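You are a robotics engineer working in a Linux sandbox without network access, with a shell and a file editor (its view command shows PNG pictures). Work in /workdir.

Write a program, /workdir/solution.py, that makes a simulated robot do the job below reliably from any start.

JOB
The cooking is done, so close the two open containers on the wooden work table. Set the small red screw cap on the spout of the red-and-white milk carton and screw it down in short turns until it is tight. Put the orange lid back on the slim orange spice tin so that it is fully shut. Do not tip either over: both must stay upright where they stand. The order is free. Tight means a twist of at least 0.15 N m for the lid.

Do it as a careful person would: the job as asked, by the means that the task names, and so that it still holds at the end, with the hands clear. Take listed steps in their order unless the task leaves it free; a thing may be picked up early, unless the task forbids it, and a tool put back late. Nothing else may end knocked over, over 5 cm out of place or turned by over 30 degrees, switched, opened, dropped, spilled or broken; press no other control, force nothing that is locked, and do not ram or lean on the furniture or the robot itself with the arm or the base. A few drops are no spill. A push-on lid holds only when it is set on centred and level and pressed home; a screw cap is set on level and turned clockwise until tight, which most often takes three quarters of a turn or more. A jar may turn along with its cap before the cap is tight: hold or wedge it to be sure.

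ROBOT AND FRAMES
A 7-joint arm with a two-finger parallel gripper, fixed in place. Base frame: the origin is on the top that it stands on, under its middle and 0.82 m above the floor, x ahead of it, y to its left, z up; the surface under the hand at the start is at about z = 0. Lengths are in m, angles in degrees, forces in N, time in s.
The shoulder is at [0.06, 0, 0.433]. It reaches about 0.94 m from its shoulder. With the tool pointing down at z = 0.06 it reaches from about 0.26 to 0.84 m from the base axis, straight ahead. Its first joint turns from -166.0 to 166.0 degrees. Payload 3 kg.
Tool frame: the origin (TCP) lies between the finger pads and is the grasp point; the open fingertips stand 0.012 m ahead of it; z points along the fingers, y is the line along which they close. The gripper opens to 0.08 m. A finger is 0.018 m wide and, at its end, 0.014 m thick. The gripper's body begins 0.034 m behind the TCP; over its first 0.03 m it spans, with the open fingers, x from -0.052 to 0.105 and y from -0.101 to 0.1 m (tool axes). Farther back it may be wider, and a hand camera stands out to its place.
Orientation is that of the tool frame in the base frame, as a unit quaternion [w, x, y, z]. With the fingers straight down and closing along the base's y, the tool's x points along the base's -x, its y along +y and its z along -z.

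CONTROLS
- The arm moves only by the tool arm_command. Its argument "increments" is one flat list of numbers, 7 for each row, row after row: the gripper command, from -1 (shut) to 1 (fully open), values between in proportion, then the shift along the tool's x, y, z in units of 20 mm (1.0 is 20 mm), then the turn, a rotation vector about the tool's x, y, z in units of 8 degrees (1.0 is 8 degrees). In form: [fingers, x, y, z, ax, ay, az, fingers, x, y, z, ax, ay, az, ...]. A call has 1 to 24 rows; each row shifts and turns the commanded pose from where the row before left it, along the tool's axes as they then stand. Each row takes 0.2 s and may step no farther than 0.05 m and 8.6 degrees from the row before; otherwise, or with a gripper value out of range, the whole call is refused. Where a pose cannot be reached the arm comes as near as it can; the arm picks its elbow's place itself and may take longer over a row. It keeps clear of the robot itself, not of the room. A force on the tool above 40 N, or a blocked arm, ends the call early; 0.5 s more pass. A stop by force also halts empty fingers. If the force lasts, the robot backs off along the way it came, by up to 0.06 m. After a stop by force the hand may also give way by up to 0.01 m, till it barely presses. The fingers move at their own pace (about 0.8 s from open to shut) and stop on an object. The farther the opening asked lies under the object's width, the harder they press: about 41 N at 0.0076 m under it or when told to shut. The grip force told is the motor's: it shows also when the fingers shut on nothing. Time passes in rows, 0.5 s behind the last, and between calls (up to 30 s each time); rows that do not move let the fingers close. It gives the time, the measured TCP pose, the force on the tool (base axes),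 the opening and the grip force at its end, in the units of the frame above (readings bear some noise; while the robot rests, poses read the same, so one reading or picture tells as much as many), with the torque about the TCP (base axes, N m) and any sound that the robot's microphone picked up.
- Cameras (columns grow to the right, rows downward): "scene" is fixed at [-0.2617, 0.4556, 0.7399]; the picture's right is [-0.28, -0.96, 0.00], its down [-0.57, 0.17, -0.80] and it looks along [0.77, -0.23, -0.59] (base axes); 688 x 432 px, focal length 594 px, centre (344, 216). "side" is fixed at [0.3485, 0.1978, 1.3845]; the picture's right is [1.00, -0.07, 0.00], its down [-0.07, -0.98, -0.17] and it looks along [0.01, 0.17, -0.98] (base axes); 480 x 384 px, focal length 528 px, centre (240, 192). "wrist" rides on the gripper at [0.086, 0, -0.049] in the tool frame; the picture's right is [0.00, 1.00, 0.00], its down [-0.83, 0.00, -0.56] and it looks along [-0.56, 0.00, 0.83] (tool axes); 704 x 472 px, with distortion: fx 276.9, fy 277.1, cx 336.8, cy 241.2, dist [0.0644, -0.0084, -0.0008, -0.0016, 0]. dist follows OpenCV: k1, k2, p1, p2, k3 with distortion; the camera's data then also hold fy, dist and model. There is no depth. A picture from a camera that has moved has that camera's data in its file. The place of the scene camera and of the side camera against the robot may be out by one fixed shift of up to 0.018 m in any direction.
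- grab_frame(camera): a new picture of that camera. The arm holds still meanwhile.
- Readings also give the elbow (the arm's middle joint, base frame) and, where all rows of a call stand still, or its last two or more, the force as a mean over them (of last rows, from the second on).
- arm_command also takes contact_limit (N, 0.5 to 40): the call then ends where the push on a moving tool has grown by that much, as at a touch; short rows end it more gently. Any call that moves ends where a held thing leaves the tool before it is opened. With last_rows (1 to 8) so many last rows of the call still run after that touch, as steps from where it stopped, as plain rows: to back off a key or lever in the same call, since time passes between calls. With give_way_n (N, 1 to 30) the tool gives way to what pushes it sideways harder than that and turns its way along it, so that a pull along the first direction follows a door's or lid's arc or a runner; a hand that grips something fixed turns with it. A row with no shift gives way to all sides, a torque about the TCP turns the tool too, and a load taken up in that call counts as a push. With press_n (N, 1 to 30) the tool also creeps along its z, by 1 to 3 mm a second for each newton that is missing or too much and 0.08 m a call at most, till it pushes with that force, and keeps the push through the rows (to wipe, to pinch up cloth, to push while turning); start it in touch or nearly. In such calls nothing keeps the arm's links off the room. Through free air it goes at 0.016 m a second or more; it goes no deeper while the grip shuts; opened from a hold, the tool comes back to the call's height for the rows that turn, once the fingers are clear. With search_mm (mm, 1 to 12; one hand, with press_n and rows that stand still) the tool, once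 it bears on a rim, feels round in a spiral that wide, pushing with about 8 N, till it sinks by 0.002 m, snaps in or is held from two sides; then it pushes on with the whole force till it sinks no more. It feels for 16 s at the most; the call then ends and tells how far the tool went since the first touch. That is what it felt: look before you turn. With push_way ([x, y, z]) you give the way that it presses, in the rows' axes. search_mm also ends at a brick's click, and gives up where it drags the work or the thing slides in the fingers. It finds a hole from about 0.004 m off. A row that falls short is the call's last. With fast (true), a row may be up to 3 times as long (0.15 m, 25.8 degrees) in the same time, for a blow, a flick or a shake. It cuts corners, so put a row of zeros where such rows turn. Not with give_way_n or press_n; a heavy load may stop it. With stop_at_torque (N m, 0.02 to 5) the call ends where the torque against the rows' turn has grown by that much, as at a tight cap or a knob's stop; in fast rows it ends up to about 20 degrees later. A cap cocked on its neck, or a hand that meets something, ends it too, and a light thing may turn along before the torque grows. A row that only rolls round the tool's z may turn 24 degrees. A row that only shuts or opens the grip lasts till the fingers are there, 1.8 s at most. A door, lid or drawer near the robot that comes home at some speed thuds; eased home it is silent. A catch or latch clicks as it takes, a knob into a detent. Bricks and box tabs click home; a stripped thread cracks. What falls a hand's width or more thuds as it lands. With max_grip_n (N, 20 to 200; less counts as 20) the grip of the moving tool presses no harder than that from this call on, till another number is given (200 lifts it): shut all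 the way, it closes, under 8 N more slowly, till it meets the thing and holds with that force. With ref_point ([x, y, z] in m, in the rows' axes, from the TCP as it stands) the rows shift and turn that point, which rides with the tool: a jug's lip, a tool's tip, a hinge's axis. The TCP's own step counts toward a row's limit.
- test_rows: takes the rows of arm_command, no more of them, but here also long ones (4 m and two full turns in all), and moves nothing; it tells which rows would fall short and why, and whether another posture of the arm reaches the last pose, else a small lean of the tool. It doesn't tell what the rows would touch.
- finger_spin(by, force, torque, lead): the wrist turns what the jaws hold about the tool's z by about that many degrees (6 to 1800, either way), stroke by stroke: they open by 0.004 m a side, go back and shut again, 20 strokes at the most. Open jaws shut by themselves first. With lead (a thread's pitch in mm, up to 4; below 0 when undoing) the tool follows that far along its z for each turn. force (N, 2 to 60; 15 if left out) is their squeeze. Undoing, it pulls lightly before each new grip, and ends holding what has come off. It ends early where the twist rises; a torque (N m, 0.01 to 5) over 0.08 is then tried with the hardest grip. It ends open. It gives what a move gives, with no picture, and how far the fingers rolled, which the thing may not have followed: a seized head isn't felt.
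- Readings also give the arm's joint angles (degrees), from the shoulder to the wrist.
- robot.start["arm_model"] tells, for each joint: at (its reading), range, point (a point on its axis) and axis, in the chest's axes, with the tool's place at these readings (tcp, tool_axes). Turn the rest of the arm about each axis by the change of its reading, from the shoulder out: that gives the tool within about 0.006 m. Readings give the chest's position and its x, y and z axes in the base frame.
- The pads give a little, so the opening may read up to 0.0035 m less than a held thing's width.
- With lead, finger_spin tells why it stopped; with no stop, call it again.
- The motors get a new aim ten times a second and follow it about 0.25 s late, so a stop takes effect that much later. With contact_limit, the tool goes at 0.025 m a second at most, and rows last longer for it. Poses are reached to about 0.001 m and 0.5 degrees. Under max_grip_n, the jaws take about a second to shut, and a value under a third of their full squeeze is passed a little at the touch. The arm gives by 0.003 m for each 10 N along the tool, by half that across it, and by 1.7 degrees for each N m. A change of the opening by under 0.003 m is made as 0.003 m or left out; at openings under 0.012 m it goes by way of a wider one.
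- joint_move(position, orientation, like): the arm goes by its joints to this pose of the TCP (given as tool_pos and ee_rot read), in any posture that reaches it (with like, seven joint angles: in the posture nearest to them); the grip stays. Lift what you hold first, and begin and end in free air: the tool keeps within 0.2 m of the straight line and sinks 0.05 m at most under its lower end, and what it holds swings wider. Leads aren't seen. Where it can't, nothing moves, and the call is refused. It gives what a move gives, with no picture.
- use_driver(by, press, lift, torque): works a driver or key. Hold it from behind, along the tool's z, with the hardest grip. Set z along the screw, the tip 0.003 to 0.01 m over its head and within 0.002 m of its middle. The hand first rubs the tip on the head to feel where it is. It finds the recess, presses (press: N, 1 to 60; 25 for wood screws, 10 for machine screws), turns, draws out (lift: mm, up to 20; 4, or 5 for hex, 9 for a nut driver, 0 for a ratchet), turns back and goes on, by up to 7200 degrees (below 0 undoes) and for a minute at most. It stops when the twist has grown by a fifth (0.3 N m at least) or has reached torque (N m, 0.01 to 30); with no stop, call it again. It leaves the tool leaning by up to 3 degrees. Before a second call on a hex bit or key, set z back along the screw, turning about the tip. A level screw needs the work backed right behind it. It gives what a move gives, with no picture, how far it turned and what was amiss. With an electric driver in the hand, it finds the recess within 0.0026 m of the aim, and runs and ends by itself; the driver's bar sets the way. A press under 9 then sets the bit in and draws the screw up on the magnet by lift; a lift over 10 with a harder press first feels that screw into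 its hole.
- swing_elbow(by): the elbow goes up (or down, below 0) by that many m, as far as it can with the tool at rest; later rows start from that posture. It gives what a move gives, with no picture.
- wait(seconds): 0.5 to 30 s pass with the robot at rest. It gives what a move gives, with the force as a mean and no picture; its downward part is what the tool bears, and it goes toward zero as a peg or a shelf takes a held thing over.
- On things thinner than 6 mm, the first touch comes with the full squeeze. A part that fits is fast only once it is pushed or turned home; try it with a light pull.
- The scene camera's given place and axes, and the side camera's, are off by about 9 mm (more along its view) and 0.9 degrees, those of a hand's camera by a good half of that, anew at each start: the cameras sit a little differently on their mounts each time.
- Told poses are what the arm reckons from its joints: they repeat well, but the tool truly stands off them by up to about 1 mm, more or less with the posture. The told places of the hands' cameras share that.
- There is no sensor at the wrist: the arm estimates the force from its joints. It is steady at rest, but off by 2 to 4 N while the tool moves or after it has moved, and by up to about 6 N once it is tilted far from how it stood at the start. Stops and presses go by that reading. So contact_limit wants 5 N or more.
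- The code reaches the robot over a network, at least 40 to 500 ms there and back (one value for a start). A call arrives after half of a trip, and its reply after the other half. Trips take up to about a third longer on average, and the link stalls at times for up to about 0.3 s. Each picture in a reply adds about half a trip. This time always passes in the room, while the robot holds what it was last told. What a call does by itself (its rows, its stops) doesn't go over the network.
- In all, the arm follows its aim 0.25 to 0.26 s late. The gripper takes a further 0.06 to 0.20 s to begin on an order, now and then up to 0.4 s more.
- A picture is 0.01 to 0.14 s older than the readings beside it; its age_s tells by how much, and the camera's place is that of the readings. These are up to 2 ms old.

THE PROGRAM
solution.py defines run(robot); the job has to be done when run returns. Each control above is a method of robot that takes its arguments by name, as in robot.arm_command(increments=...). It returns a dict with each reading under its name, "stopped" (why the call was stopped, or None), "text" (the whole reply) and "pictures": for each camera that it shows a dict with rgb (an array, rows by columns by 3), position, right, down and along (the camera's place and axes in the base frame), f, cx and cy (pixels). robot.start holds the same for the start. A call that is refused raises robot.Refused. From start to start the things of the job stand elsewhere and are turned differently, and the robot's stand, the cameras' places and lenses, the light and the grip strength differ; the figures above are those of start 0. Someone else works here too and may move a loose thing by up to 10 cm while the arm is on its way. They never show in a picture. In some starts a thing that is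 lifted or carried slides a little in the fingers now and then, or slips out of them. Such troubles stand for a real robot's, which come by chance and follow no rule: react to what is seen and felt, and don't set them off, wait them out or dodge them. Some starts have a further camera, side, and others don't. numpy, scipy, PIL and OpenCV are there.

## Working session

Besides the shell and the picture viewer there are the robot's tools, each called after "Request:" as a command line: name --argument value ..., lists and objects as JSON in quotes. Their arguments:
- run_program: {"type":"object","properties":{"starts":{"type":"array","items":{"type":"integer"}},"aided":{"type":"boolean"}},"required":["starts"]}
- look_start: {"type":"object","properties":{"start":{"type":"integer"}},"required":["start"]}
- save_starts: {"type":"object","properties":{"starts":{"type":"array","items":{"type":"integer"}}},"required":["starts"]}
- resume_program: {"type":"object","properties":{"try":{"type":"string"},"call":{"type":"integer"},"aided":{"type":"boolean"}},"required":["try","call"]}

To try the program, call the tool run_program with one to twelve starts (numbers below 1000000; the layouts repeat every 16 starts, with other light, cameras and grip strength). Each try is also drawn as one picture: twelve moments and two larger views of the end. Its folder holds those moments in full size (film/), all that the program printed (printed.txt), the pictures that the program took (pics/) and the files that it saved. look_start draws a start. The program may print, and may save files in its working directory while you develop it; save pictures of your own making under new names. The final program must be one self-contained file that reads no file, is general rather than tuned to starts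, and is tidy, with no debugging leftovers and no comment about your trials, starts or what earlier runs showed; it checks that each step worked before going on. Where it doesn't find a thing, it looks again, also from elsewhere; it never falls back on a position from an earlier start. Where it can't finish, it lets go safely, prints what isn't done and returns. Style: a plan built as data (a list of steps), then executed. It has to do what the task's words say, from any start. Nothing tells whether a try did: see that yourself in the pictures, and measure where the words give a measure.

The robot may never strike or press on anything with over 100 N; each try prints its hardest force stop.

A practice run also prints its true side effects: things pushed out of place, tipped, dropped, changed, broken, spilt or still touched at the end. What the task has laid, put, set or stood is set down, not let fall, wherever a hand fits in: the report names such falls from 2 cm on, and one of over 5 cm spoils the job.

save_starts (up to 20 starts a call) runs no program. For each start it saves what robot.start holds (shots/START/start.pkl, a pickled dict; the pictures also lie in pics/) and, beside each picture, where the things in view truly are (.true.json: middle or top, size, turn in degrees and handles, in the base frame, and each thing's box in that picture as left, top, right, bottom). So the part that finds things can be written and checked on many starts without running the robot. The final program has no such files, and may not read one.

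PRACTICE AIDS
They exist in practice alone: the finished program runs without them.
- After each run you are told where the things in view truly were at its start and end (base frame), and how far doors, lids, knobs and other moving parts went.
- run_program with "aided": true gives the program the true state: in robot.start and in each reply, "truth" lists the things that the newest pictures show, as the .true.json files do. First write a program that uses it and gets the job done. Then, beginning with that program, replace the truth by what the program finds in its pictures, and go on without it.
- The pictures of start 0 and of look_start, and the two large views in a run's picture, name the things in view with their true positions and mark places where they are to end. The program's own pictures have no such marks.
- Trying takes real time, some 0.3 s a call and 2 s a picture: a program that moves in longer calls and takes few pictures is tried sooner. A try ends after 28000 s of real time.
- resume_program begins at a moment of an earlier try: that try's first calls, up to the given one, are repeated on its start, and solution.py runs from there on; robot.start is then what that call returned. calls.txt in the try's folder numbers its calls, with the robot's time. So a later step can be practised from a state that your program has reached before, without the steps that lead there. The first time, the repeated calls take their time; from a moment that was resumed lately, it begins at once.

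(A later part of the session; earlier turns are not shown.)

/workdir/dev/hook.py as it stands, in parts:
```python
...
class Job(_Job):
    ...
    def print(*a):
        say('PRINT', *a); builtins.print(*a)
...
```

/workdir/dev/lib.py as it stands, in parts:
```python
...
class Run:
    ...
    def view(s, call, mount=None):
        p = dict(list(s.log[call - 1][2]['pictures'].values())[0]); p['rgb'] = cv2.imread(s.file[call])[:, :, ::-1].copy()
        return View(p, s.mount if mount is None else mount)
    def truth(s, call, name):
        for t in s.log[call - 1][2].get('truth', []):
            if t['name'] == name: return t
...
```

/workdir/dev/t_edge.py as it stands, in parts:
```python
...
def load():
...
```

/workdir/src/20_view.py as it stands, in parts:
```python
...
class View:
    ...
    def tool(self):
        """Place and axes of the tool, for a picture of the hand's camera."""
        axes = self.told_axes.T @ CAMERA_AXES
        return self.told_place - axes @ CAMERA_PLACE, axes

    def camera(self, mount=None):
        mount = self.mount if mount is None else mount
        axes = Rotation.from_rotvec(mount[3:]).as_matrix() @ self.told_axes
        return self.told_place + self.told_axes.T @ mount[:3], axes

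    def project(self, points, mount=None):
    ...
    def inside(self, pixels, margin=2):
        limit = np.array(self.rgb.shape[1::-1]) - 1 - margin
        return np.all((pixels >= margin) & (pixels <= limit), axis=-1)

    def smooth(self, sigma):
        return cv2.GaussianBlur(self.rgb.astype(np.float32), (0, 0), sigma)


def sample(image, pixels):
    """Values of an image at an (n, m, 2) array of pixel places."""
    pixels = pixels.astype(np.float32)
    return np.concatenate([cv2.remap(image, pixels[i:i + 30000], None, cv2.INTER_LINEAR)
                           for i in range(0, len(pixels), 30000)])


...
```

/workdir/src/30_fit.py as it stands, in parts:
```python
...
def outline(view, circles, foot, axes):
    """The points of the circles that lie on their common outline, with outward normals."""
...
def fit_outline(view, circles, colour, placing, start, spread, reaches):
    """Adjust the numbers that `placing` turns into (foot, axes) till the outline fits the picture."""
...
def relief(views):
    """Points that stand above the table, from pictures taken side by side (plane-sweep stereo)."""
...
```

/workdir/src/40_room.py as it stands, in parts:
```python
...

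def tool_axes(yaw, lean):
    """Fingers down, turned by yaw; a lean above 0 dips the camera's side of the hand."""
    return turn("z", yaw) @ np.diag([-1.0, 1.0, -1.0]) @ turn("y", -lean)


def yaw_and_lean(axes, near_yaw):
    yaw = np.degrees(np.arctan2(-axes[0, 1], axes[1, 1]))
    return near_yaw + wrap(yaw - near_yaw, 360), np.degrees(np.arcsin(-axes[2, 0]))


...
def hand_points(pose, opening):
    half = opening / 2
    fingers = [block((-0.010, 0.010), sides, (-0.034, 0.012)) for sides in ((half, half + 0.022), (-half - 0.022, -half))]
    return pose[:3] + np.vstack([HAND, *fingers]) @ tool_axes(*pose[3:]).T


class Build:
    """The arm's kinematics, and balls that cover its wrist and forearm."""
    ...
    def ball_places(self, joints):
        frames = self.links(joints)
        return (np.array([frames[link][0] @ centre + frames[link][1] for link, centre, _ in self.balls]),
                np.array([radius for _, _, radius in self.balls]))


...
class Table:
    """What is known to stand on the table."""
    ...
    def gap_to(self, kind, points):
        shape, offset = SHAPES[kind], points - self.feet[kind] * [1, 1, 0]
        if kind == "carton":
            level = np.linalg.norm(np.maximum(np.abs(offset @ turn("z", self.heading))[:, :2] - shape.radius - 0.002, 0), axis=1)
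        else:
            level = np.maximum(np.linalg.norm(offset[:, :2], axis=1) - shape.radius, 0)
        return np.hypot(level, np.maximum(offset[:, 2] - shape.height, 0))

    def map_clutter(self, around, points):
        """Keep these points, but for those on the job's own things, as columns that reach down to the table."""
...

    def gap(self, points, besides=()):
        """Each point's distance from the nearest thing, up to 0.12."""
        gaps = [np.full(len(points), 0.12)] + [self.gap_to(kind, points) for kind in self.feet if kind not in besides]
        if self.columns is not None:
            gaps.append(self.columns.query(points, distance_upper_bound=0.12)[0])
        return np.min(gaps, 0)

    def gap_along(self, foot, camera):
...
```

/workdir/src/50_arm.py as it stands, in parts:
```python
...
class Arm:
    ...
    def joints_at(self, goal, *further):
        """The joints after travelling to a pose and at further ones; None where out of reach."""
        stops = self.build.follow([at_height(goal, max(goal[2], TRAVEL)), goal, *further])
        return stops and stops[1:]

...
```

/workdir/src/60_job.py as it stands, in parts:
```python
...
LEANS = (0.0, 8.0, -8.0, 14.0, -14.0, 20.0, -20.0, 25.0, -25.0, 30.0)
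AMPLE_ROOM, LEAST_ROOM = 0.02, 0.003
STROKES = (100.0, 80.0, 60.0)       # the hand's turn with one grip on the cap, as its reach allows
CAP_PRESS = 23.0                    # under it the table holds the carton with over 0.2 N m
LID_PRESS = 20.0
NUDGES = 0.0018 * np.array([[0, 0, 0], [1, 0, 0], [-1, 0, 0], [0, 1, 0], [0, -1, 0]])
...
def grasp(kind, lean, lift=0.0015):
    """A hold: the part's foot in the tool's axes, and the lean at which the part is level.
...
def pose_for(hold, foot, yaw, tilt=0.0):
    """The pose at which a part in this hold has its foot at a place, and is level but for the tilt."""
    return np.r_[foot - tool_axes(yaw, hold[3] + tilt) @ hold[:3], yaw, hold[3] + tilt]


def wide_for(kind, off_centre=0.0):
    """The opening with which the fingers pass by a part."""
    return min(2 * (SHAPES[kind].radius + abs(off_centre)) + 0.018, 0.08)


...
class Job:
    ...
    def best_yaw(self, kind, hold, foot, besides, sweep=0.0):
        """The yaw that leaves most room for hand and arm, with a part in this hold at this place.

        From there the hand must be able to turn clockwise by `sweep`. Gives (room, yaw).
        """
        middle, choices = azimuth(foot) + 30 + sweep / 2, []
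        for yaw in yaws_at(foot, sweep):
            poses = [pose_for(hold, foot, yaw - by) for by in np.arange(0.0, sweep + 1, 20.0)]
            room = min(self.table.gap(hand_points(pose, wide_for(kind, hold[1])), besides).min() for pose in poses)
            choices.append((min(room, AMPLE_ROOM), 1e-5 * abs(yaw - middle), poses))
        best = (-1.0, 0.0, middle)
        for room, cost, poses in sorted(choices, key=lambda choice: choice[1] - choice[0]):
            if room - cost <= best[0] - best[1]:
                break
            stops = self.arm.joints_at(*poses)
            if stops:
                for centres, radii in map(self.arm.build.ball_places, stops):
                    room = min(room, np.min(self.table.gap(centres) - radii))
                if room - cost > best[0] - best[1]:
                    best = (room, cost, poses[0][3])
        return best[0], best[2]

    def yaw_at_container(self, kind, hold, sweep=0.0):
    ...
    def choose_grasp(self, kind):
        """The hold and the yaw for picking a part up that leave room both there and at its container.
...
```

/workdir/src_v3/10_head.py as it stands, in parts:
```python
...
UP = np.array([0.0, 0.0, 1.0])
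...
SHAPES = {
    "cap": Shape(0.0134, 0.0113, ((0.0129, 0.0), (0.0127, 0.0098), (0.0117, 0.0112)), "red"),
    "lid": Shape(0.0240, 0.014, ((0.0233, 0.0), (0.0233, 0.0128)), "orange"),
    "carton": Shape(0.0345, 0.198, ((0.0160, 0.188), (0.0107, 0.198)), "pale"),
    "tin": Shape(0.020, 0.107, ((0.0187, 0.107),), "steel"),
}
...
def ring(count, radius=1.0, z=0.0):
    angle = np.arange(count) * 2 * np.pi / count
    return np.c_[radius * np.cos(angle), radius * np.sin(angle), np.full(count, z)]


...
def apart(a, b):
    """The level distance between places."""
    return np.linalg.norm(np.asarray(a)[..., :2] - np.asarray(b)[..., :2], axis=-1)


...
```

View /workdir/v/a.png

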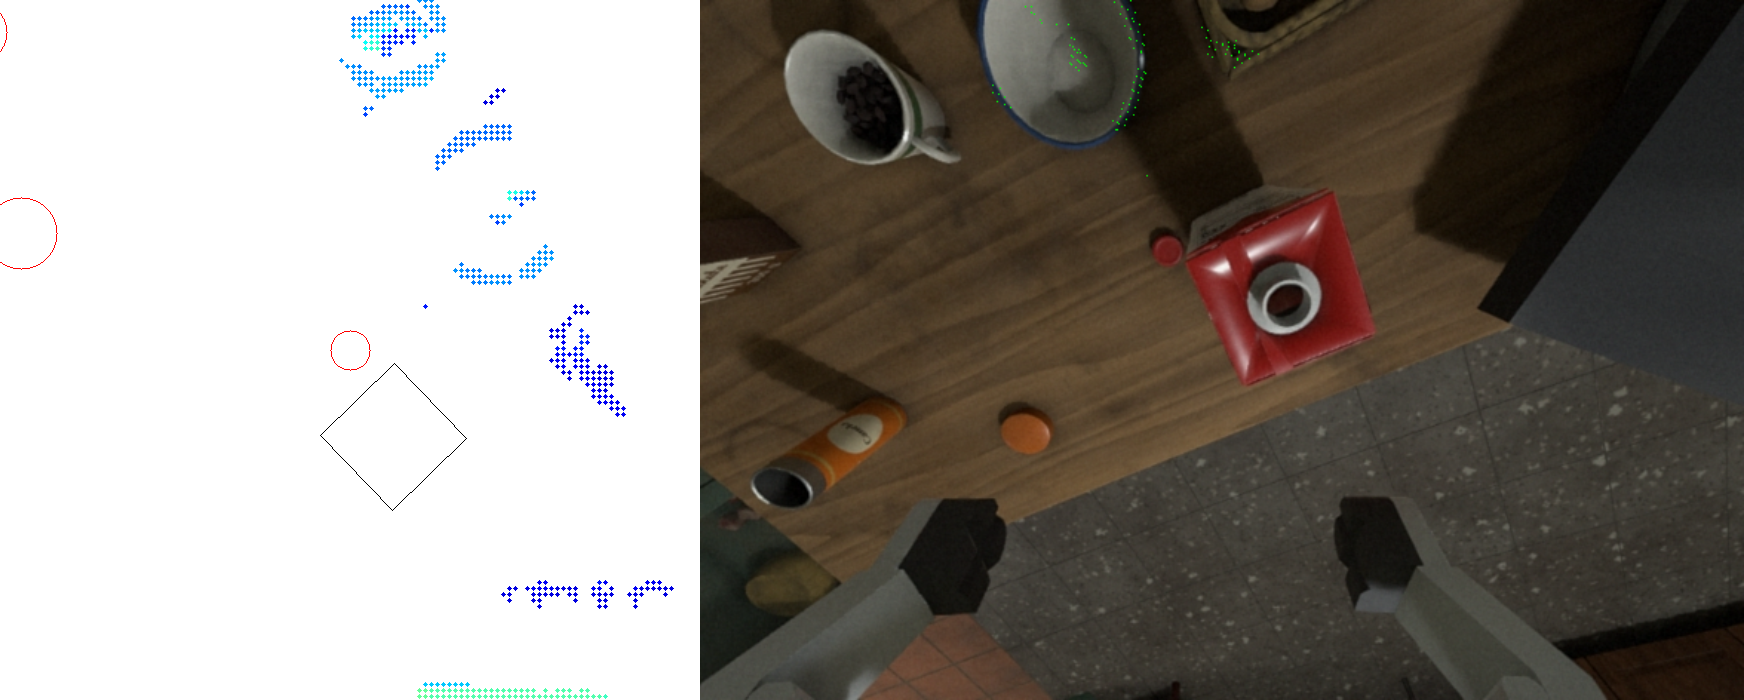

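```bash
cd /workdir && cat > /tmp/t.py <<'E'
import sys; sys.path.insert(0,'/workdir/dev')
from lib import *
r=Run('023_start15'); st=pickle.load(open('/workdir/shots/15/start.pkl','rb'))
class FakeArm(Arm):
    def __init__(s,st): s.build=Build(st)
job=Job.__new__(Job); job.arm=FakeArm(st); job.table=T=Table(feet={'carton':np.array([0.3165,0.2326,0]),'cap':np.array([0.3745,0.2615,0])},heading=-46)
print(job.arm.build.range)
T.map_clutter('cap',relief([r.view(c) for c in (23,25,27)]))
for lean in (25,30):
  for off in (0,0.0226,-0.0226):
    for yaw in (180,190,200,210,220,230):
        hold=grasp('cap',lean)+[0,off,0,0]; pose=pose_for(hold,T.feet['cap'],yaw); P=hand_points(pose,wide_for('cap',off))
        g=T.gap_to('carton',P); gc=T.columns.query(P)
        loc=lambda i:((P[i]-pose[:3])@tool_axes(*pose[3:])).round(3)
        stops=job.arm.joints_at(pose)
        if stops: cb,rb=job.arm.build.ball_places(stops[0]); gb=(T.gap(cb)-rb).min()
        print(lean,off,yaw,'carton %.4f'%g.min(),loc(g.argmin()),'clutter %.4f'%gc[0].min(),loc(gc[0].argmin()),T.columns.data[gc[1][gc[0].argmin()]],'balls',stops and round(gb,4))
E
python /tmp/t.py
```

```text
[[-162.  162.]
 [ -97.   97.]
 [-162.  162.]
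 [   8.  172.]
 [-162.  162.]
 [ -31.  177.]
 [-207.  117.]]
25 0 180 carton 0.0000 [-0.052  0.017 -0.051] clutter 0.0017 [ 0.022  0.093 -0.047] [0.42  0.168 0.048] balls -0.0077
25 0 190 carton 0.0000 [-0.052  0.017 -0.051] clutter 0.0009 [ 0.015  0.101 -0.034] [0.424 0.168 0.04 ] balls -0.0048
25 0 200 carton 0.0000 [-0.052  0.01  -0.044] clutter 0.0019 [ 0.007  0.085 -0.034] [0.428 0.192 0.044] balls -0.0019
25 0 210 carton 0.0000 [-0.052  0.01  -0.044] clutter 0.0021 [-0.015  0.093 -0.034] [0.428 0.184 0.052] balls 0.0003
25 0 220 carton 0.0005 [-0.052  0.017 -0.044] clutter 0.0037 [-0.022  0.085 -0.034] [0.428 0.192 0.056] balls 0.0013
25 0 230 carton 0.0000 [-0.052 -0.017 -0.044] clutter 0.0140 [-0.01   0.044  0.012] [0.404 0.212 0.008] balls -0.0011
25 0.0226 180 carton 0.0000 [-0.01   0.055  0.012] clutter 0.0040 [ 0.022  0.101 -0.054] [0.424 0.184 0.052] balls -0.0002
25 0.0226 190 carton 0.0038 [-0.01   0.047  0.012] clutter 0.0016 [ 0.022  0.101 -0.04 ] [0.428 0.192 0.044] balls 0.0023
25 0.0226 200 carton 0.0060 [-0.052  0.017 -0.044] clutter 0.0052 [ 0.007  0.101 -0.034] [0.428 0.192 0.044] balls 0.0037
25 0.0226 210 carton 0.0037 [-0.052  0.017 -0.044] clutter 0.0088 [-0.007  0.101 -0.034] [0.428 0.192 0.052] balls 0.0038
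25 0.0226 220 carton 0.0021 [-0.052  0.017 -0.044] clutter 0.0097 [-0.022  0.101 -0.034] [0.428 0.192 0.056] balls 0.0023
25 0.0226 230 carton 0.0000 [-0.052 -0.017 -0.044] clutter 0.0180 [-0.01   0.062  0.012] [0.404 0.212 0.008] balls -0.0015
25 -0.0226 180 carton 0.0000 [-0.052 -0.01  -0.044] clutter 0.0019 [ 0.022  0.07  -0.047] [0.42  0.168 0.048] balls -0.008
25 -0.0226 190 carton 0.0000 [-0.052 -0.01  -0.044] clutter 0.0009 [ 0.015  0.078 -0.034] [0.424 0.168 0.04 ] balls -0.0061
25 -0.0226 200 carton 0.0000 [-0.052 -0.01  -0.044] clutter 0.0013 [ 0.007  0.062 -0.034] [0.428 0.192 0.044] balls -0.0039
25 -0.0226 210 carton 0.0000 [-0.052 -0.01  -0.044] clutter 0.0020 [-0.007  0.07  -0.034] [0.432 0.188 0.052] balls -0.0016
25 -0.0226 220 carton 0.0006 [-0.052 -0.003 -0.044] clutter 0.0032 [-0.01   0.062 -0.003] [0.428 0.192 0.024] balls 0.0006
25 -0.0226 230 carton 0.0024 [-0.052 -0.017 -0.044] clutter 0.0067 [ 0.015  0.101 -0.034] [0.496 0.204 0.04 ] balls 0.0006
30 0 180 carton 0.0000 [-0.01   0.03   0.012] clutter 0.0005 [ 0.022  0.093 -0.04 ] [0.42  0.168 0.04 ] balls 0.0034
30 0 190 carton 0.0018 [-0.052  0.017 -0.044] clutter 0.0005 [ 0.007  0.101 -0.04 ] [0.424 0.168 0.048] balls 0.0073
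30 0 200 carton 0.0030 [-0.052  0.017 -0.044] clutter 0.0024 [-0.015  0.101 -0.034] [0.42  0.172 0.052] balls 0.011
30 0 210 carton 0.0049 [-0.052  0.017 -0.044] clutter 0.0022 [-0.015  0.085 -0.034] [0.428 0.192 0.052] balls 0.0144
30 0 220 carton 0.0073 [-0.052  0.017 -0.044] clutter 0.0082 [-0.022  0.085 -0.034] [0.428 0.192 0.056] balls 0.016
30 0 230 carton 0.0068 [-0.052 -0.017 -0.044] clutter 0.0148 [-0.01   0.044  0.012] [0.404 0.212 0.008] balls 0.0131
30 0.0226 180 carton 0.0002 [-0.01   0.055  0.012] clutter 0.0018 [ 0.022  0.101 -0.054] [0.428 0.184 0.052] balls 0.0107
30 0.0226 190 carton 0.0045 [-0.01   0.047  0.012] clutter 0.0016 [ 0.015  0.101 -0.041] [0.428 0.192 0.044] balls 0.0149
30 0.0226 200 carton 0.0078 [-0.01   0.047  0.012] clutter 0.0052 [ 0.     0.101 -0.041] [0.428 0.192 0.052] balls 0.0177
30 0.0226 210 carton 0.0103 [-0.052  0.017 -0.044] clutter 0.0087 [-0.015  0.101 -0.034] [0.428 0.192 0.052] balls 0.0186
30 0.0226 220 carton 0.0089 [-0.052  0.017 -0.044] clutter 0.0121 [-0.022  0.101 -0.034] [0.428 0.192 0.056] balls 0.0172
30 0.0226 230 carton 0.0044 [-0.052 -0.017 -0.044] clutter 0.0186 [-0.01   0.062  0.012] [0.404 0.212 0.008] balls 0.0123
30 -0.0226 180 carton 0.0000 [-0.052 -0.003 -0.044] clutter 0.0011 [ 0.022  0.07  -0.04 ] [0.42  0.168 0.04 ] balls 0.0026
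30 -0.0226 190 carton 0.0000 [-0.052  0.003 -0.051] clutter 0.0015 [ 0.007  0.101 -0.04 ] [0.428 0.144 0.048] balls 0.0059
30 -0.0226 200 carton 0.0000 [-0.052  0.003 -0.044] clutter 0.0011 [ 0.003  0.062 -0.034] [0.428 0.192 0.044] balls 0.0092
30 -0.0226 210 carton 0.0043 [-0.052 -0.003 -0.044] clutter 0.0025 [-0.01   0.062 -0.026] [0.428 0.192 0.044] balls 0.0123
30 -0.0226 220 carton 0.0072 [-0.052 -0.003 -0.044] clutter 0.0032 [-0.003  0.062  0.012] [0.428 0.192 0.008] balls 0.0151
30 -0.0226 230 carton 0.0091 [-0.052 -0.017 -0.044] clutter 0.0066 [ 0.007  0.101 -0.04 ] [0.496 0.204 0.048] balls 0.0153
```

```bash
cd /workdir && grep -n 'STEP\|look for' runs/023_start15/dbg.txt | head; python dev/t_clut.py 023_start15 17 19 21 cap
```

```text
1:[1] STEP calibrate the hand's camera 0.0
2:[1]   look for carton from [  0.3278   0.2291   0.42    34.9551 -10.    ]
15:[15] STEP find the carton 16.4
20:[21] STEP pick up the cap 19.9
31:[28] STEP pick up the cap 25.1
57:[48] STEP set the cap on the spout 94.7
69:[61] STEP screw the cap tight 108.4
129:[196] STEP check the cap 227.0
132:[200] STEP calibrate the hand's camera 229.9
133:[200] STEP find the tin 229.9
```

View /workdir/v/a.png

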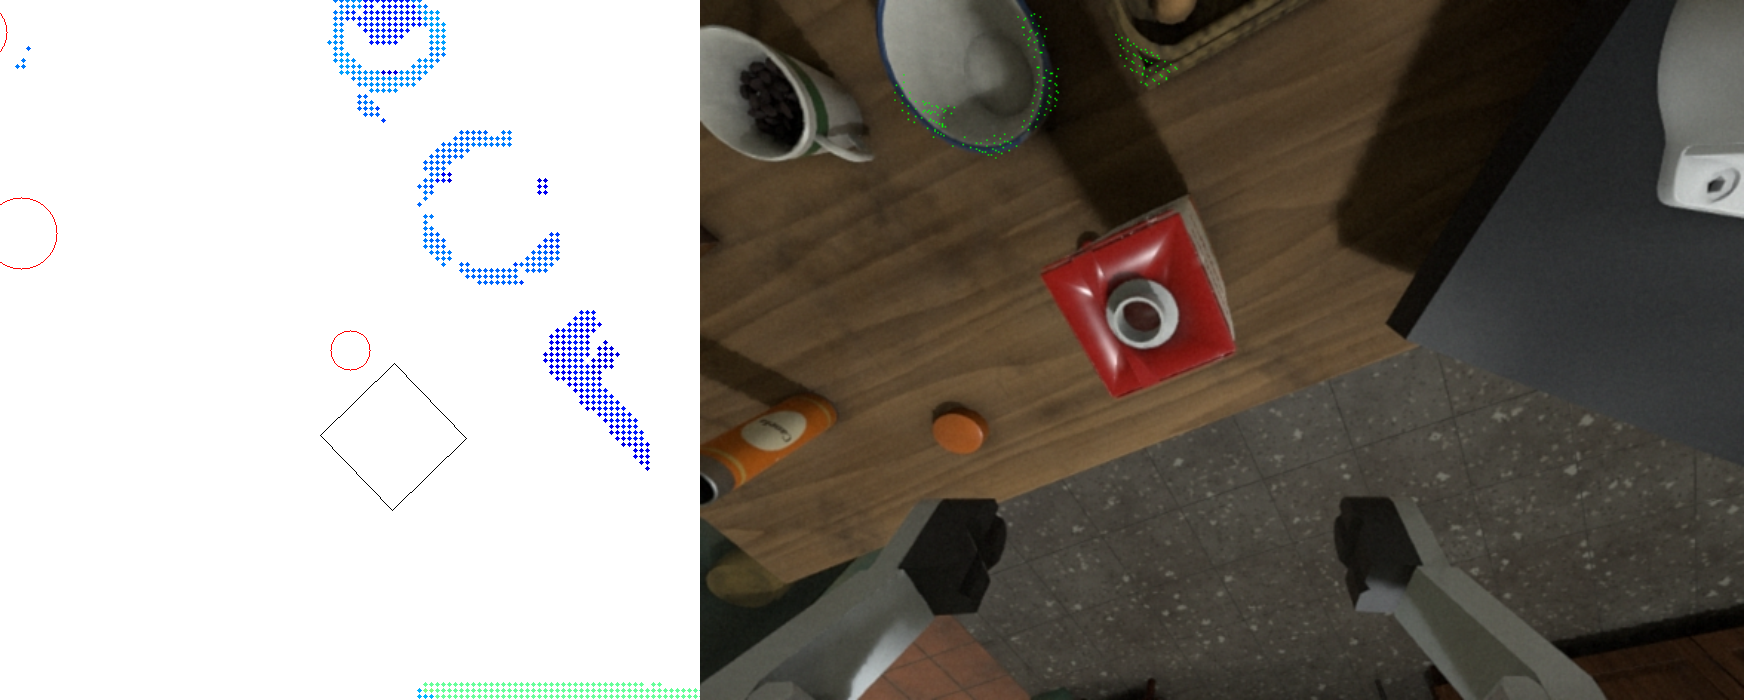

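```bash
cd /workdir && cat > dev/t_stereo.py <<'E'
import sys; sys.path.insert(0,'/workdir/dev')
import lib
from lib import *
def triples():
    out=[]
    for d in sorted(glob.glob('/workdir/runs/02[03]*')):
        r=Run(d); cs=sorted(r.file); T={}
        for n,k,rep in r.log:
            for t in rep.get('truth',[]): T.setdefault((t['name'],tuple(np.round(t.get('centre',[0,0,0]),1))),t)
        n=0
        for c in cs:
            if c+2 in r.file and c+4 in r.file:
                vs=[r.view(x) for x in (c,c+2,c+4)]; ps=[v.tool()[0] for v in vs]
                if all(abs(p[2]-0.3)<0.003 for p in ps) and abs(apart(ps[0],ps[1])-0.04)<0.003 and abs(apart(ps[1],ps[2])-0.04)<0.003:
                    n+=1
                    if n<=3: out.append((os.path.basename(d),c,vs,list(T.values())))
    return out
def volume(views):
    first, images = views[0], [view.smooth(0.8) for view in views]
    height, width = first.rgb.shape[:2]
    grid = np.stack(np.meshgrid(np.arange(0, width, 2), np.arange(0, height, 2)), -1)
    own, place, rays = images[0][::2, ::2], first.camera()[0], first.rays(grid.reshape(-1, 2))
    rays = (rays / -np.minimum(rays[:, 2:], -0.05)).reshape(*own.shape)
    drops = 1 / np.linspace(1 / (place[2] + 0.02), 1 / (place[2] - 0.21), 80)
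    raw=np.array([[np.abs(sample(image, view.project((place + drop * rays).astype(np.float32))) - own).sum(2) for view, image in zip(views[1:], images[1:])] for drop in drops],np.float32)
    return raw,place,rays,drops
def variant(vol,win=5,ratio=1.5,add=2.0,own=None,count=8,ownwin=1):
    raw,place,rays,drops=vol; mean=raw.mean(1)
    costs=np.array([cv2.blur(c,(win,win)) for c in mean])
    best, least = costs.argmin(0), costs.min(0)
    rival = np.where(np.abs(np.arange(len(drops))[:, None, None] - best) > 3, costs, np.inf).min(0)
    points = place + drops[best][..., None] * rays
    sure = (rival > ratio * least + add) & (points[..., 2] > 0.018) & (best < len(drops) - 1)
    if own is not None:
        level=np.abs(place[2]-drops)<0.008
        flat=raw[level].min(1).min(0) if ownwin==1 else mean[level].min(0)
        sure&=flat>own
    points = points[sure]
    if len(points): points = points[cKDTree(points).query_ball_point(points, 0.008, return_length=True) >= count]
    return points
def score(P,things,views):
    mid=views[0].tool()[0]; res={}
    b=[t for t in things if t['name']=='glazed bowl']
    if b:
        c=np.r_[b[0]['centre'][:2],0]; rim=c+ring(36,0.047,0.05)
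        vis=np.all([v.inside(v.project(rim),8) for v in views],0)
        if vis.sum()>18 and apart(c,mid)<0.22 and len(P):
            res['cover']=np.mean(cKDTree(P).query(rim[vis])[0]<0.009)
            Q=P[apart(P,c)<0.075]
            if len(Q): res['radial']=np.percentile(apart(Q,c),99.5)*1000; res['top']=np.percentile(Q[:,2],99.5)*1000
    free=apart(P,mid)<0.16
    for t in things:
        if 'size' in t and 'centre' in t: free&=apart(P,t['centre'])>np.hypot(*t['size'][:2])/2+0.015
    free&=apart(P,[0,0])>0.2
    res['spur']=free.sum(); res['spurn']=free.any()
    return res
V={'now':{}, 'own6':dict(own=6), 'own10':dict(own=10),'own10m':dict(own=10,ownwin=0),'own16m':dict(own=16,ownwin=0),'w3':dict(win=3),'w3own':dict(win=3,own=8),'loose own8':dict(ratio=1.25,add=1.5,own=8),'loose own12':dict(ratio=1.25,add=1.5,own=12),'loose own16m':dict(ratio=1.25,add=1.5,own=16,ownwin=0)}
R={k:[] for k in V}
for name,c,vs,things in triples():
    vol=volume(vs)
    for k,kw in V.items(): R[k].append(score(variant(vol,**kw),things,vs))
for k,rs in R.items():
    g=lambda key:np.array([r[key] for r in rs if key in r],float)
    print('%-12s cover min/mean %.2f %.2f radial med/max %.1f %.1f top med/max %.1f %.1f spur %d in %d of %d'%(k,g('cover').min(),g('cover').mean(),np.median(g('radial')),g('radial').max(),np.median(g('top')),g('top').max(),g('spur').sum(),g('spurn').sum(),len(rs)))
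E
time python dev/t_stereo.py
```

```text
now          cover min/mean 0.69 0.93 radial med/max 54.2 74.1 top med/max 52.0 85.3 spur 1304 in 11 of 24
own6         cover min/mean 0.69 0.92 radial med/max 54.1 74.1 top med/max 52.0 85.3 spur 1030 in 9 of 24
own10        cover min/mean 0.69 0.91 radial med/max 53.6 74.1 top med/max 52.0 85.3 spur 921 in 9 of 24
own10m       cover min/mean 0.69 0.93 radial med/max 53.8 74.1 top med/max 52.0 85.3 spur 1005 in 9 of 24
own16m       cover min/mean 0.69 0.93 radial med/max 53.4 74.1 top med/max 52.0 85.3 spur 874 in 9 of 24
w3           cover min/mean 0.83 0.97 radial med/max 53.4 74.0 top med/max 56.8 205.2 spur 1033 in 18 of 24
w3own        cover min/mean 0.83 0.96 radial med/max 53.0 74.0 top med/max 57.2 206.3 spur 768 in 10 of 24
loose own8   cover min/mean 0.81 0.98 radial med/max 55.2 74.0 top med/max 57.5 206.5 spur 1444 in 10 of 24
loose own12  cover min/mean 0.81 0.98 radial med/max 55.1 74.1 top med/max 55.9 206.5 spur 1246 in 10 of 24
loose own16m cover min/mean 0.81 0.98 radial med/max 55.0 74.0 top med/max 55.9 206.5 spur 1381 in 13 of 24
real	1m26.028s
user	1m16.402s
sys	0m8.163s
```

```bash
cd /workdir && python - <<'E'
s=open('dev/t_stereo.py').read()
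s=s.replace("count=8,ownwin=1):","count=8,ownwin=1,shift=0,k=40,rounds=1):")
s=s.replace("""    if len(points): points = points[cKDTree(points).query_ball_point(points, 0.008, return_length=True) >= count]
""","""    if len(points): points = points[cKDTree(points).query_ball_point(points, 0.008, return_length=True) >= count]
    for _ in range(rounds if shift and len(points) else 0):
        d,i=cKDTree(points).query(points,k,distance_upper_bound=shift)
        points=np.r_[points,np.zeros((1,3))][i].sum(1)/np.isfinite(d).sum(1)[:,None]
""")
s=s.replace("Q=P[apart(P,c)<0.075]","Q=P[(apart(P,c)<0.068)&(P[:,2]>0.03)]").replace("<0.009)","<0.012)")
i=s.index("V={"); j=s.index("R={k")
s=s[:i]+"V={'now':{},'s9':dict(shift=0.009),'s10k60':dict(shift=0.010,k=60),'s12k80':dict(shift=0.012,k=80),'s10x2':dict(shift=0.010,k=60,rounds=2),'c14s10':dict(shift=0.01,k=60,count=14),'c20s10':dict(shift=0.01,k=60,count=20)}\n"+s[j:]
s=s.replace("for k,kw in V.items(): R[k].append(score(variant(vol,**kw),things,vs))","for k,kw in V.items(): R[k].append(score(variant(vol,**kw),things,vs))\n    print(name,c,R['now'][-1]['spur'],R['c20s10'][-1]['spur'],end='; ')")
open('dev/t_stereo.py','w').write(s)
E
time python dev/t_stereo.py
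```

```text
020_start0 15 198 178; 020_start0 23 0 0; 020_start0 30 11 0; 020_start14 15 3 0; 020_start14 21 0 0; 020_start14 200 0 0; 020_start4 15 248 237; 020_start4 17 193 183; 020_start4 23 4 0; 020_start5 15 128 99; 020_start5 21 0 0; 020_start5 167 0 0; 023_start14 15 1 0; 023_start14 21 0 0; 023_start14 240 0 0; 023_start15 17 162 150; 023_start15 23 0 0; 023_start15 30 0 0; 023_start5 15 120 103; 023_start5 21 0 0; 023_start5 213 0 0; 023_start7 15 236 209; 023_start7 21 0 0; 023_start7 197 0 0; now          cover min/mean 0.73 0.94 radial med/max 54.1 54.9 top med/max 52.0 85.3 spur 1304 in 11 of 24
s9           cover min/mean 0.69 0.93 radial med/max 50.7 52.4 top med/max 52.0 82.1 spur 1295 in 9 of 24
s10k60       cover min/mean 0.69 0.93 radial med/max 50.2 52.4 top med/max 51.8 82.1 spur 1294 in 9 of 24
s12k80       cover min/mean 0.65 0.93 radial med/max 49.5 51.0 top med/max 51.6 82.1 spur 1295 in 9 of 24
s10x2        cover min/mean 0.61 0.89 radial med/max 48.8 50.2 top med/max 51.5 79.8 spur 1280 in 9 of 24
c14s10       cover min/mean 0.61 0.90 radial med/max 50.2 50.7 top med/max 51.9 63.8 spur 1249 in 7 of 24
c20s10       cover min/mean 0.61 0.86 radial med/max 50.2 50.7 top med/max 52.0 59.8 spur 1159 in 7 of 24
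real	1m13.802s
user	1m8.150s
sys	0m4.986s
```

```bash
cd /workdir && python - <<'E'
def sub(f,a,b):
    s=open(f).read(); assert s.count(a)==1,(f,a,s.count(a)); open(f,'w').write(s.replace(a,b))
f='src/30_fit.py'
sub(f,'''    points = points[sure]
    if len(points):
        points = points[cKDTree(points).query_ball_point(points, 0.008, return_length=True) >= 8]
    return points
''','''    return condensed(points[sure])


def condensed(points):
    """Drop lone points and draw the others toward their neighbours, as stereo matching widens all edges."""
    distances, neighbours = cKDTree(points).query(points, 60, distance_upper_bound=0.01)
    counts = np.isfinite(distances).sum(1)
    return (np.r_[points, np.zeros((1, 3))][neighbours].sum(1) / counts[:, None])[counts >= 16]
''')
f='src/40_room.py'
sub(f,'''    def gap(self, points, besides=()):
        """Each point's distance from the nearest thing, up to 0.12."""
        gaps = [np.full(len(points), 0.12)] + [self.gap_to(kind, points) for kind in self.feet if kind not in besides]
        if self.columns is not None:
            gaps.append(self.columns.query(points, distance_upper_bound=0.12)[0])
        return np.min(gaps, 0)
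''','''    def room(self, points, radii=0.0, besides=()):
        """The least gap between balls around these points and the things on the table, up to what is ample."""
        gaps = [self.gap_to(kind, points) for kind in self.feet if kind not in besides]
        if self.columns is not None:
            gaps.append(self.columns.query(points, distance_upper_bound=np.max(radii) + 2 * AMPLE_ROOM)[0] - 0.002)
        return min([np.min(gap - radii) for gap in gaps] + [AMPLE_ROOM])
''')
sub(f,'''def tool_axes(yaw, lean):''','''AMPLE_ROOM, LEAST_ROOM = 0.02, 0.003


def tool_axes(yaw, lean):''')
f='src/60_job.py'
sub(f,'AMPLE_ROOM, LEAST_ROOM = 0.02, 0.003\n','')
sub(f,'''            room = min(self.table.gap(hand_points(pose, wide_for(kind, hold[1])), besides).min() for pose in poses)
            choices.append((min(room, AMPLE_ROOM), 1e-5 * abs(yaw - middle), poses))
''','''            hand = np.vstack([hand_points(pose, wide_for(kind, hold[1])) for pose in poses])
            choices.append((self.table.room(hand, besides=besides), 1e-5 * abs(yaw - middle), poses))
''')
sub(f,'''        best = (-1.0, 0.0, middle)
        for room, cost, poses in sorted(choices, key=lambda choice: choice[1] - choice[0]):
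            if room - cost <= best[0] - best[1]:
                break
            stops = self.arm.joints_at(*poses)
            if stops:
                for centres, radii in map(self.arm.build.ball_places, stops):
                    room = min(room, np.min(self.table.gap(centres) - radii))
                if room - cost > best[0] - best[1]:
                    best = (room, cost, poses[0][3])
        return best[0], best[2]
''','''        best_room, best_cost, best_yaw = 0.0, 0.0, middle
        for room, cost, poses in sorted(choices, key=lambda choice: choice[1] - choice[0]):
            stops = room - cost > best_room - best_cost and self.arm.joints_at(*poses)
            if stops:
                room = min(room, *(self.table.room(*self.arm.build.ball_places(joints)) for joints in stops))
                if room - cost > best_room - best_cost:
                    best_room, best_cost, best_yaw = room, cost, poses[0][3]
        return best_room, best_yaw
''')
E
cat > dev/t_grasp.py <<'E'
import sys,time; sys.path.insert(0,'/workdir/dev')
import lib
from lib import *
lib.say=lambda *a: print(*a) if '-v' in sys.argv else None
class FakeArm(Arm):
    def __init__(s,st): s.build=Build(st)
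print(condensed(np.zeros((0,3))).shape)
for name,sets in (('023_start15',((17,19,21),(23,25,27))),('023_start15',((17,19,21),(30,32,34))),('020_start0',((15,17,19),(23,25,27))),('020_start0',((15,17,19),(30,32,34))),('023_start7',((15,17,19),(21,23,25))),('023_start5',((15,17,19),(21,23,25)))):
    r=Run(name); st=pickle.load(open('/workdir/shots/%s/start.pkl'%name.split('start')[1],'rb'))
    ca=r.truth(sets[0][0],'milk carton'); cap=r.truth(sets[1][0],'lid')
    job=Job.__new__(Job); job.arm=FakeArm(st); job.table=T=Table(feet={'carton':np.r_[ca['centre'][:2],0],'cap':np.r_[cap['centre'][:2],0]},heading=ca['yaw'])
    for k,cs in zip(('carton','cap'),sets): T.map_clutter(k,relief([r.view(c) for c in cs]))
    t=time.time(); h,y=job.choose_grasp('cap'); print(name,h,y,job.best_yaw('cap',h,T.feet['cap'],('cap',)),round(time.time()-t,1))
E
python dev/t_grasp.py -v
```

```text
(0, 3)
   lean 25.0 0.023 room 0.0029 yaw 215
   lean 30.0 0.023 room 0.0079 yaw 225
023_start15 [ 0.0028  0.0226  0.0173 30.    ] 224.9407166847689 (np.float64(0.007880175869381494), np.float64(224.9407166847689)) 3.7
   lean 25.0 0.023 room 0.0029 yaw 215
   lean 30.0 0.023 room 0.0079 yaw 225
023_start15 [ 0.0028  0.0226  0.0173 30.    ] 224.9407166847689 (np.float64(0.007880175869381494), np.float64(224.9407166847689)) 5.2
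   lean 25.0 0.0 room 0.0035 yaw 175
   lean 25.0 0.023 room 0.0072 yaw 175
   lean -25.0 -0.023 room 0.0054 yaw -5
   lean 30.0 0.0 room 0.0043 yaw 170
   lean 30.0 0.023 room 0.0086 yaw 230
020_start0 [ 0.0024  0.      0.0167 25.    ] 174.9407166847689 (np.float64(0.0035377517039536857), np.float64(174.9407166847689)) 3.6
   lean 25.0 0.0 room 0.0035 yaw 175
   lean 25.0 0.023 room 0.0076 yaw 175
   lean -25.0 -0.023 room 0.0054 yaw -5
   lean 30.0 0.0 room 0.0037 yaw 165
   lean 30.0 0.023 room 0.0086 yaw 230
020_start0 [ 0.0024  0.      0.0167 25.    ] 174.9407166847689 (np.float64(0.0035377517039536857), np.float64(174.9407166847689)) 3.1
   lean 14.0 0.0 room 0.0046 yaw 181
   lean 14.0 0.023 room 0.0136 yaw 181
   lean -14.0 0.0 room 0.0046 yaw 1
   lean -14.0 0.023 room 0.0043 yaw 66
   lean -14.0 -0.023 room 0.0136 yaw 1
   lean 20.0 0.0 room 0.0125 yaw 171
   lean 20.0 0.023 room 0.0172 yaw 166
   lean 20.0 -0.023 room 0.0072 yaw 181
   lean -20.0 0.0 room 0.0165 yaw -14
   lean 25.0 0.0 room 0.0075 yaw 171
   lean -25.0 0.0 room 0.02 yaw 76
023_start7 [ -0.0024   0.       0.0167 -25.    ] 75.91920547212577 (0.02, np.float64(75.91920547212577)) 3.2
   lean 0.0 0.023 room 0.0061 yaw 5
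   lean 0.0 -0.023 room 0.0061 yaw 185
   lean 8.0 0.0 room 0.02 yaw 0
023_start5 [0.0008 0.     0.0147 8.    ] -0.05928331523112007 (0.02, np.float64(-0.05928331523112007)) 0.9
```

```bash
cd /workdir && cat > /tmp/t.py <<'E'
import sys; sys.path.insert(0,'/workdir/dev')
from lib import *
ims=[]
for name,calls,kind in (('023_start15',(46,48,52),'cap'),('023_start5',(37,39,43),'cap'),('023_start14',(262,264,268),'lid')):
  r=Run(name)
  for c in calls:
    v=r.view(c); place,axes=v.tool(); t=r.truth(c,'lid' if kind=='cap' else 'cinnamon tin lid'); sh=SHAPES[kind]
    h=np.r_[(np.array(t['centre'])-sh.height/2*UP-place)@axes,yaw_and_lean(axes,0)[1]]
    f,e,a=fit_outline(v,sh.circles,sh.colour,lambda v:(place+axes@v[:3],axes@tool_axes(0.0,v[3]).T),h,(0.003,0.001,0.003,6.0),(14,7,4,2,2))
    print(name,c,h*[1e3,1e3,1e3,1],f*[1e3,1e3,1e3,1],round(a,2))
    px=v.project(place+axes@h[:3]).astype(int)+[0,15]; W=60 if kind=='cap' else 90; S=360/2/W
    im=cv2.resize(v.rgb[px[1]-W:px[1]+W,px[0]-W:px[0]+W,::-1],None,fx=S,fy=S,interpolation=cv2.INTER_CUBIC)
    for p in e.pixels: cv2.circle(im,tuple(((p-px+W+0.5)*S).astype(int)),1,(0,255,0),-1)
    for p in outline(v,sh.circles,place+axes@f[:3],axes@tool_axes(0.0,f[3]).T)[1]: cv2.circle(im,tuple(((p-px+W+0.5)*S).astype(int)),1,(255,100,0),-1)
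    ims.append(im)
cv2.imwrite('/workdir/v/a.png',np.vstack([np.hstack(ims[i:i+3]) for i in (0,3,6)]))
E
grep -h ' hold \|in hand' runs/023_start5/dbg.txt runs/023_start14/dbg.txt | cut -c1-170; python /tmp/t.py
```

```text
[37]    hold [ 1.0114 -0.     15.0799  7.9549] bias [-3.7874 -0.2164  5.9546 10.672 ] 0.66 true mid [-1.1  0.5  9.3] tilt 0 [60.2, 47.4, -24.5, 140.6, -48.1, -16.4, 91.5]
[39]    in hand [ 3.4542  0.1208 10.6841 -1.1842] 0.93 true mid [-0.6 -0.2  9.6] tilt 0
[43]    in hand [ 3.8963  0.1324 10.2226 -1.6829] 0.81 true mid [-0.1 -0.2 10.2] tilt 0
[235]    hold [ 0.5201 -0.     13.6666 -0.1569] bias [-1.5625 -0.082   0.4513 -0.6467] 0.77 true mid [-0.3  0.1  6.7] tilt 0 [60.8, 56.6, -9.0, 100.8, 18.4, 24.3, -37.7]
[237]    in hand [ 0.5825 -0.0238 13.6178 -0.053 ] 0.79 true mid [ 0.  -0.4  5.8] tilt 0
[241]    in hand [ 0.3249 -0.0063 13.9942 -0.7593] 0.77 true mid [0.1 0.2 6.9] tilt 0
[37]    hold [-0.008  -0.     13.627  -0.0493] bias [-1.2469  0.1652  1.3687  1.1301] 0.78 true mid [-1.1  0.9  7.6] tilt 0 [36.0, 43.0, -3.7, 140.1, -38.8, -3.9, -17.7]
[39]    in hand [ 0.1198  0.0807 13.5526 -0.0167] 0.8 true mid [-1.1  1.   8.6] tilt 0
[45]    in hand [ 0.1742 -0.0775 13.7663  0.4706] 0.89 true mid [-0.4  0.7  7.7] tilt 0
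[262]    hold [ 1.5821 -0.     15.0516 13.8974] bias [-1.6521 -0.1972  1.0919 -1.2814] 0.64 true mid [0.3 0.5 8.2] tilt 0 [48.2, 55.4, 1.1, 109.8, -9.3, 0.9, 6.6]
[264]    in hand [ 1.8767  0.2454 14.9986 13.9168] 0.71 true mid [0.3 0.2 7.8] tilt 0
[268]    in hand [ 3.5893 -0.1017 15.5855 18.4028] 0.45 true mid [ 0.8 -0.5  7.7] tilt 0
023_start15 46 [ 2.7826 -0.85   16.5331 24.9838] [ 2.1663  0.0232 17.4904 25.6224] 0.74
023_start15 48 [ 2.5587 -0.1357 16.2515 25.0124] [ 0.2903  0.0571 21.3216 33.8823] 0.51
023_start15 52 [ 1.9273 -0.027  17.2979 24.9475] [ 2.5135  0.0007 17.2805 26.2678] 0.83
023_start5 37 [-0.2879  0.4579 14.9072  7.9549] [-2.9789 -0.1796 21.2082 18.5356] 0.66
023_start5 39 [ 0.1401 -0.2188 15.2182  7.9345] [-0.1168 -0.0931 16.4774  9.6361] 0.93
023_start5 43 [ 0.689  -0.1816 15.7523  7.9376] [ 0.3024 -0.1108 16.0406  9.1897] 0.8
023_start14 262 [ 1.9919  0.4647 14.9514 13.8974] [ 0.0147 -0.1665 16.0774 12.6694] 0.63
023_start14 264 [ 1.9541  0.2251 14.5621 13.8461] [ 0.4347  0.0634 15.9471 12.7878] 0.72
023_start14 268 [ 2.5218 -0.4899 14.5201 14.0807] [ 2.1671 -0.363  16.55   17.331 ] 0.45
```

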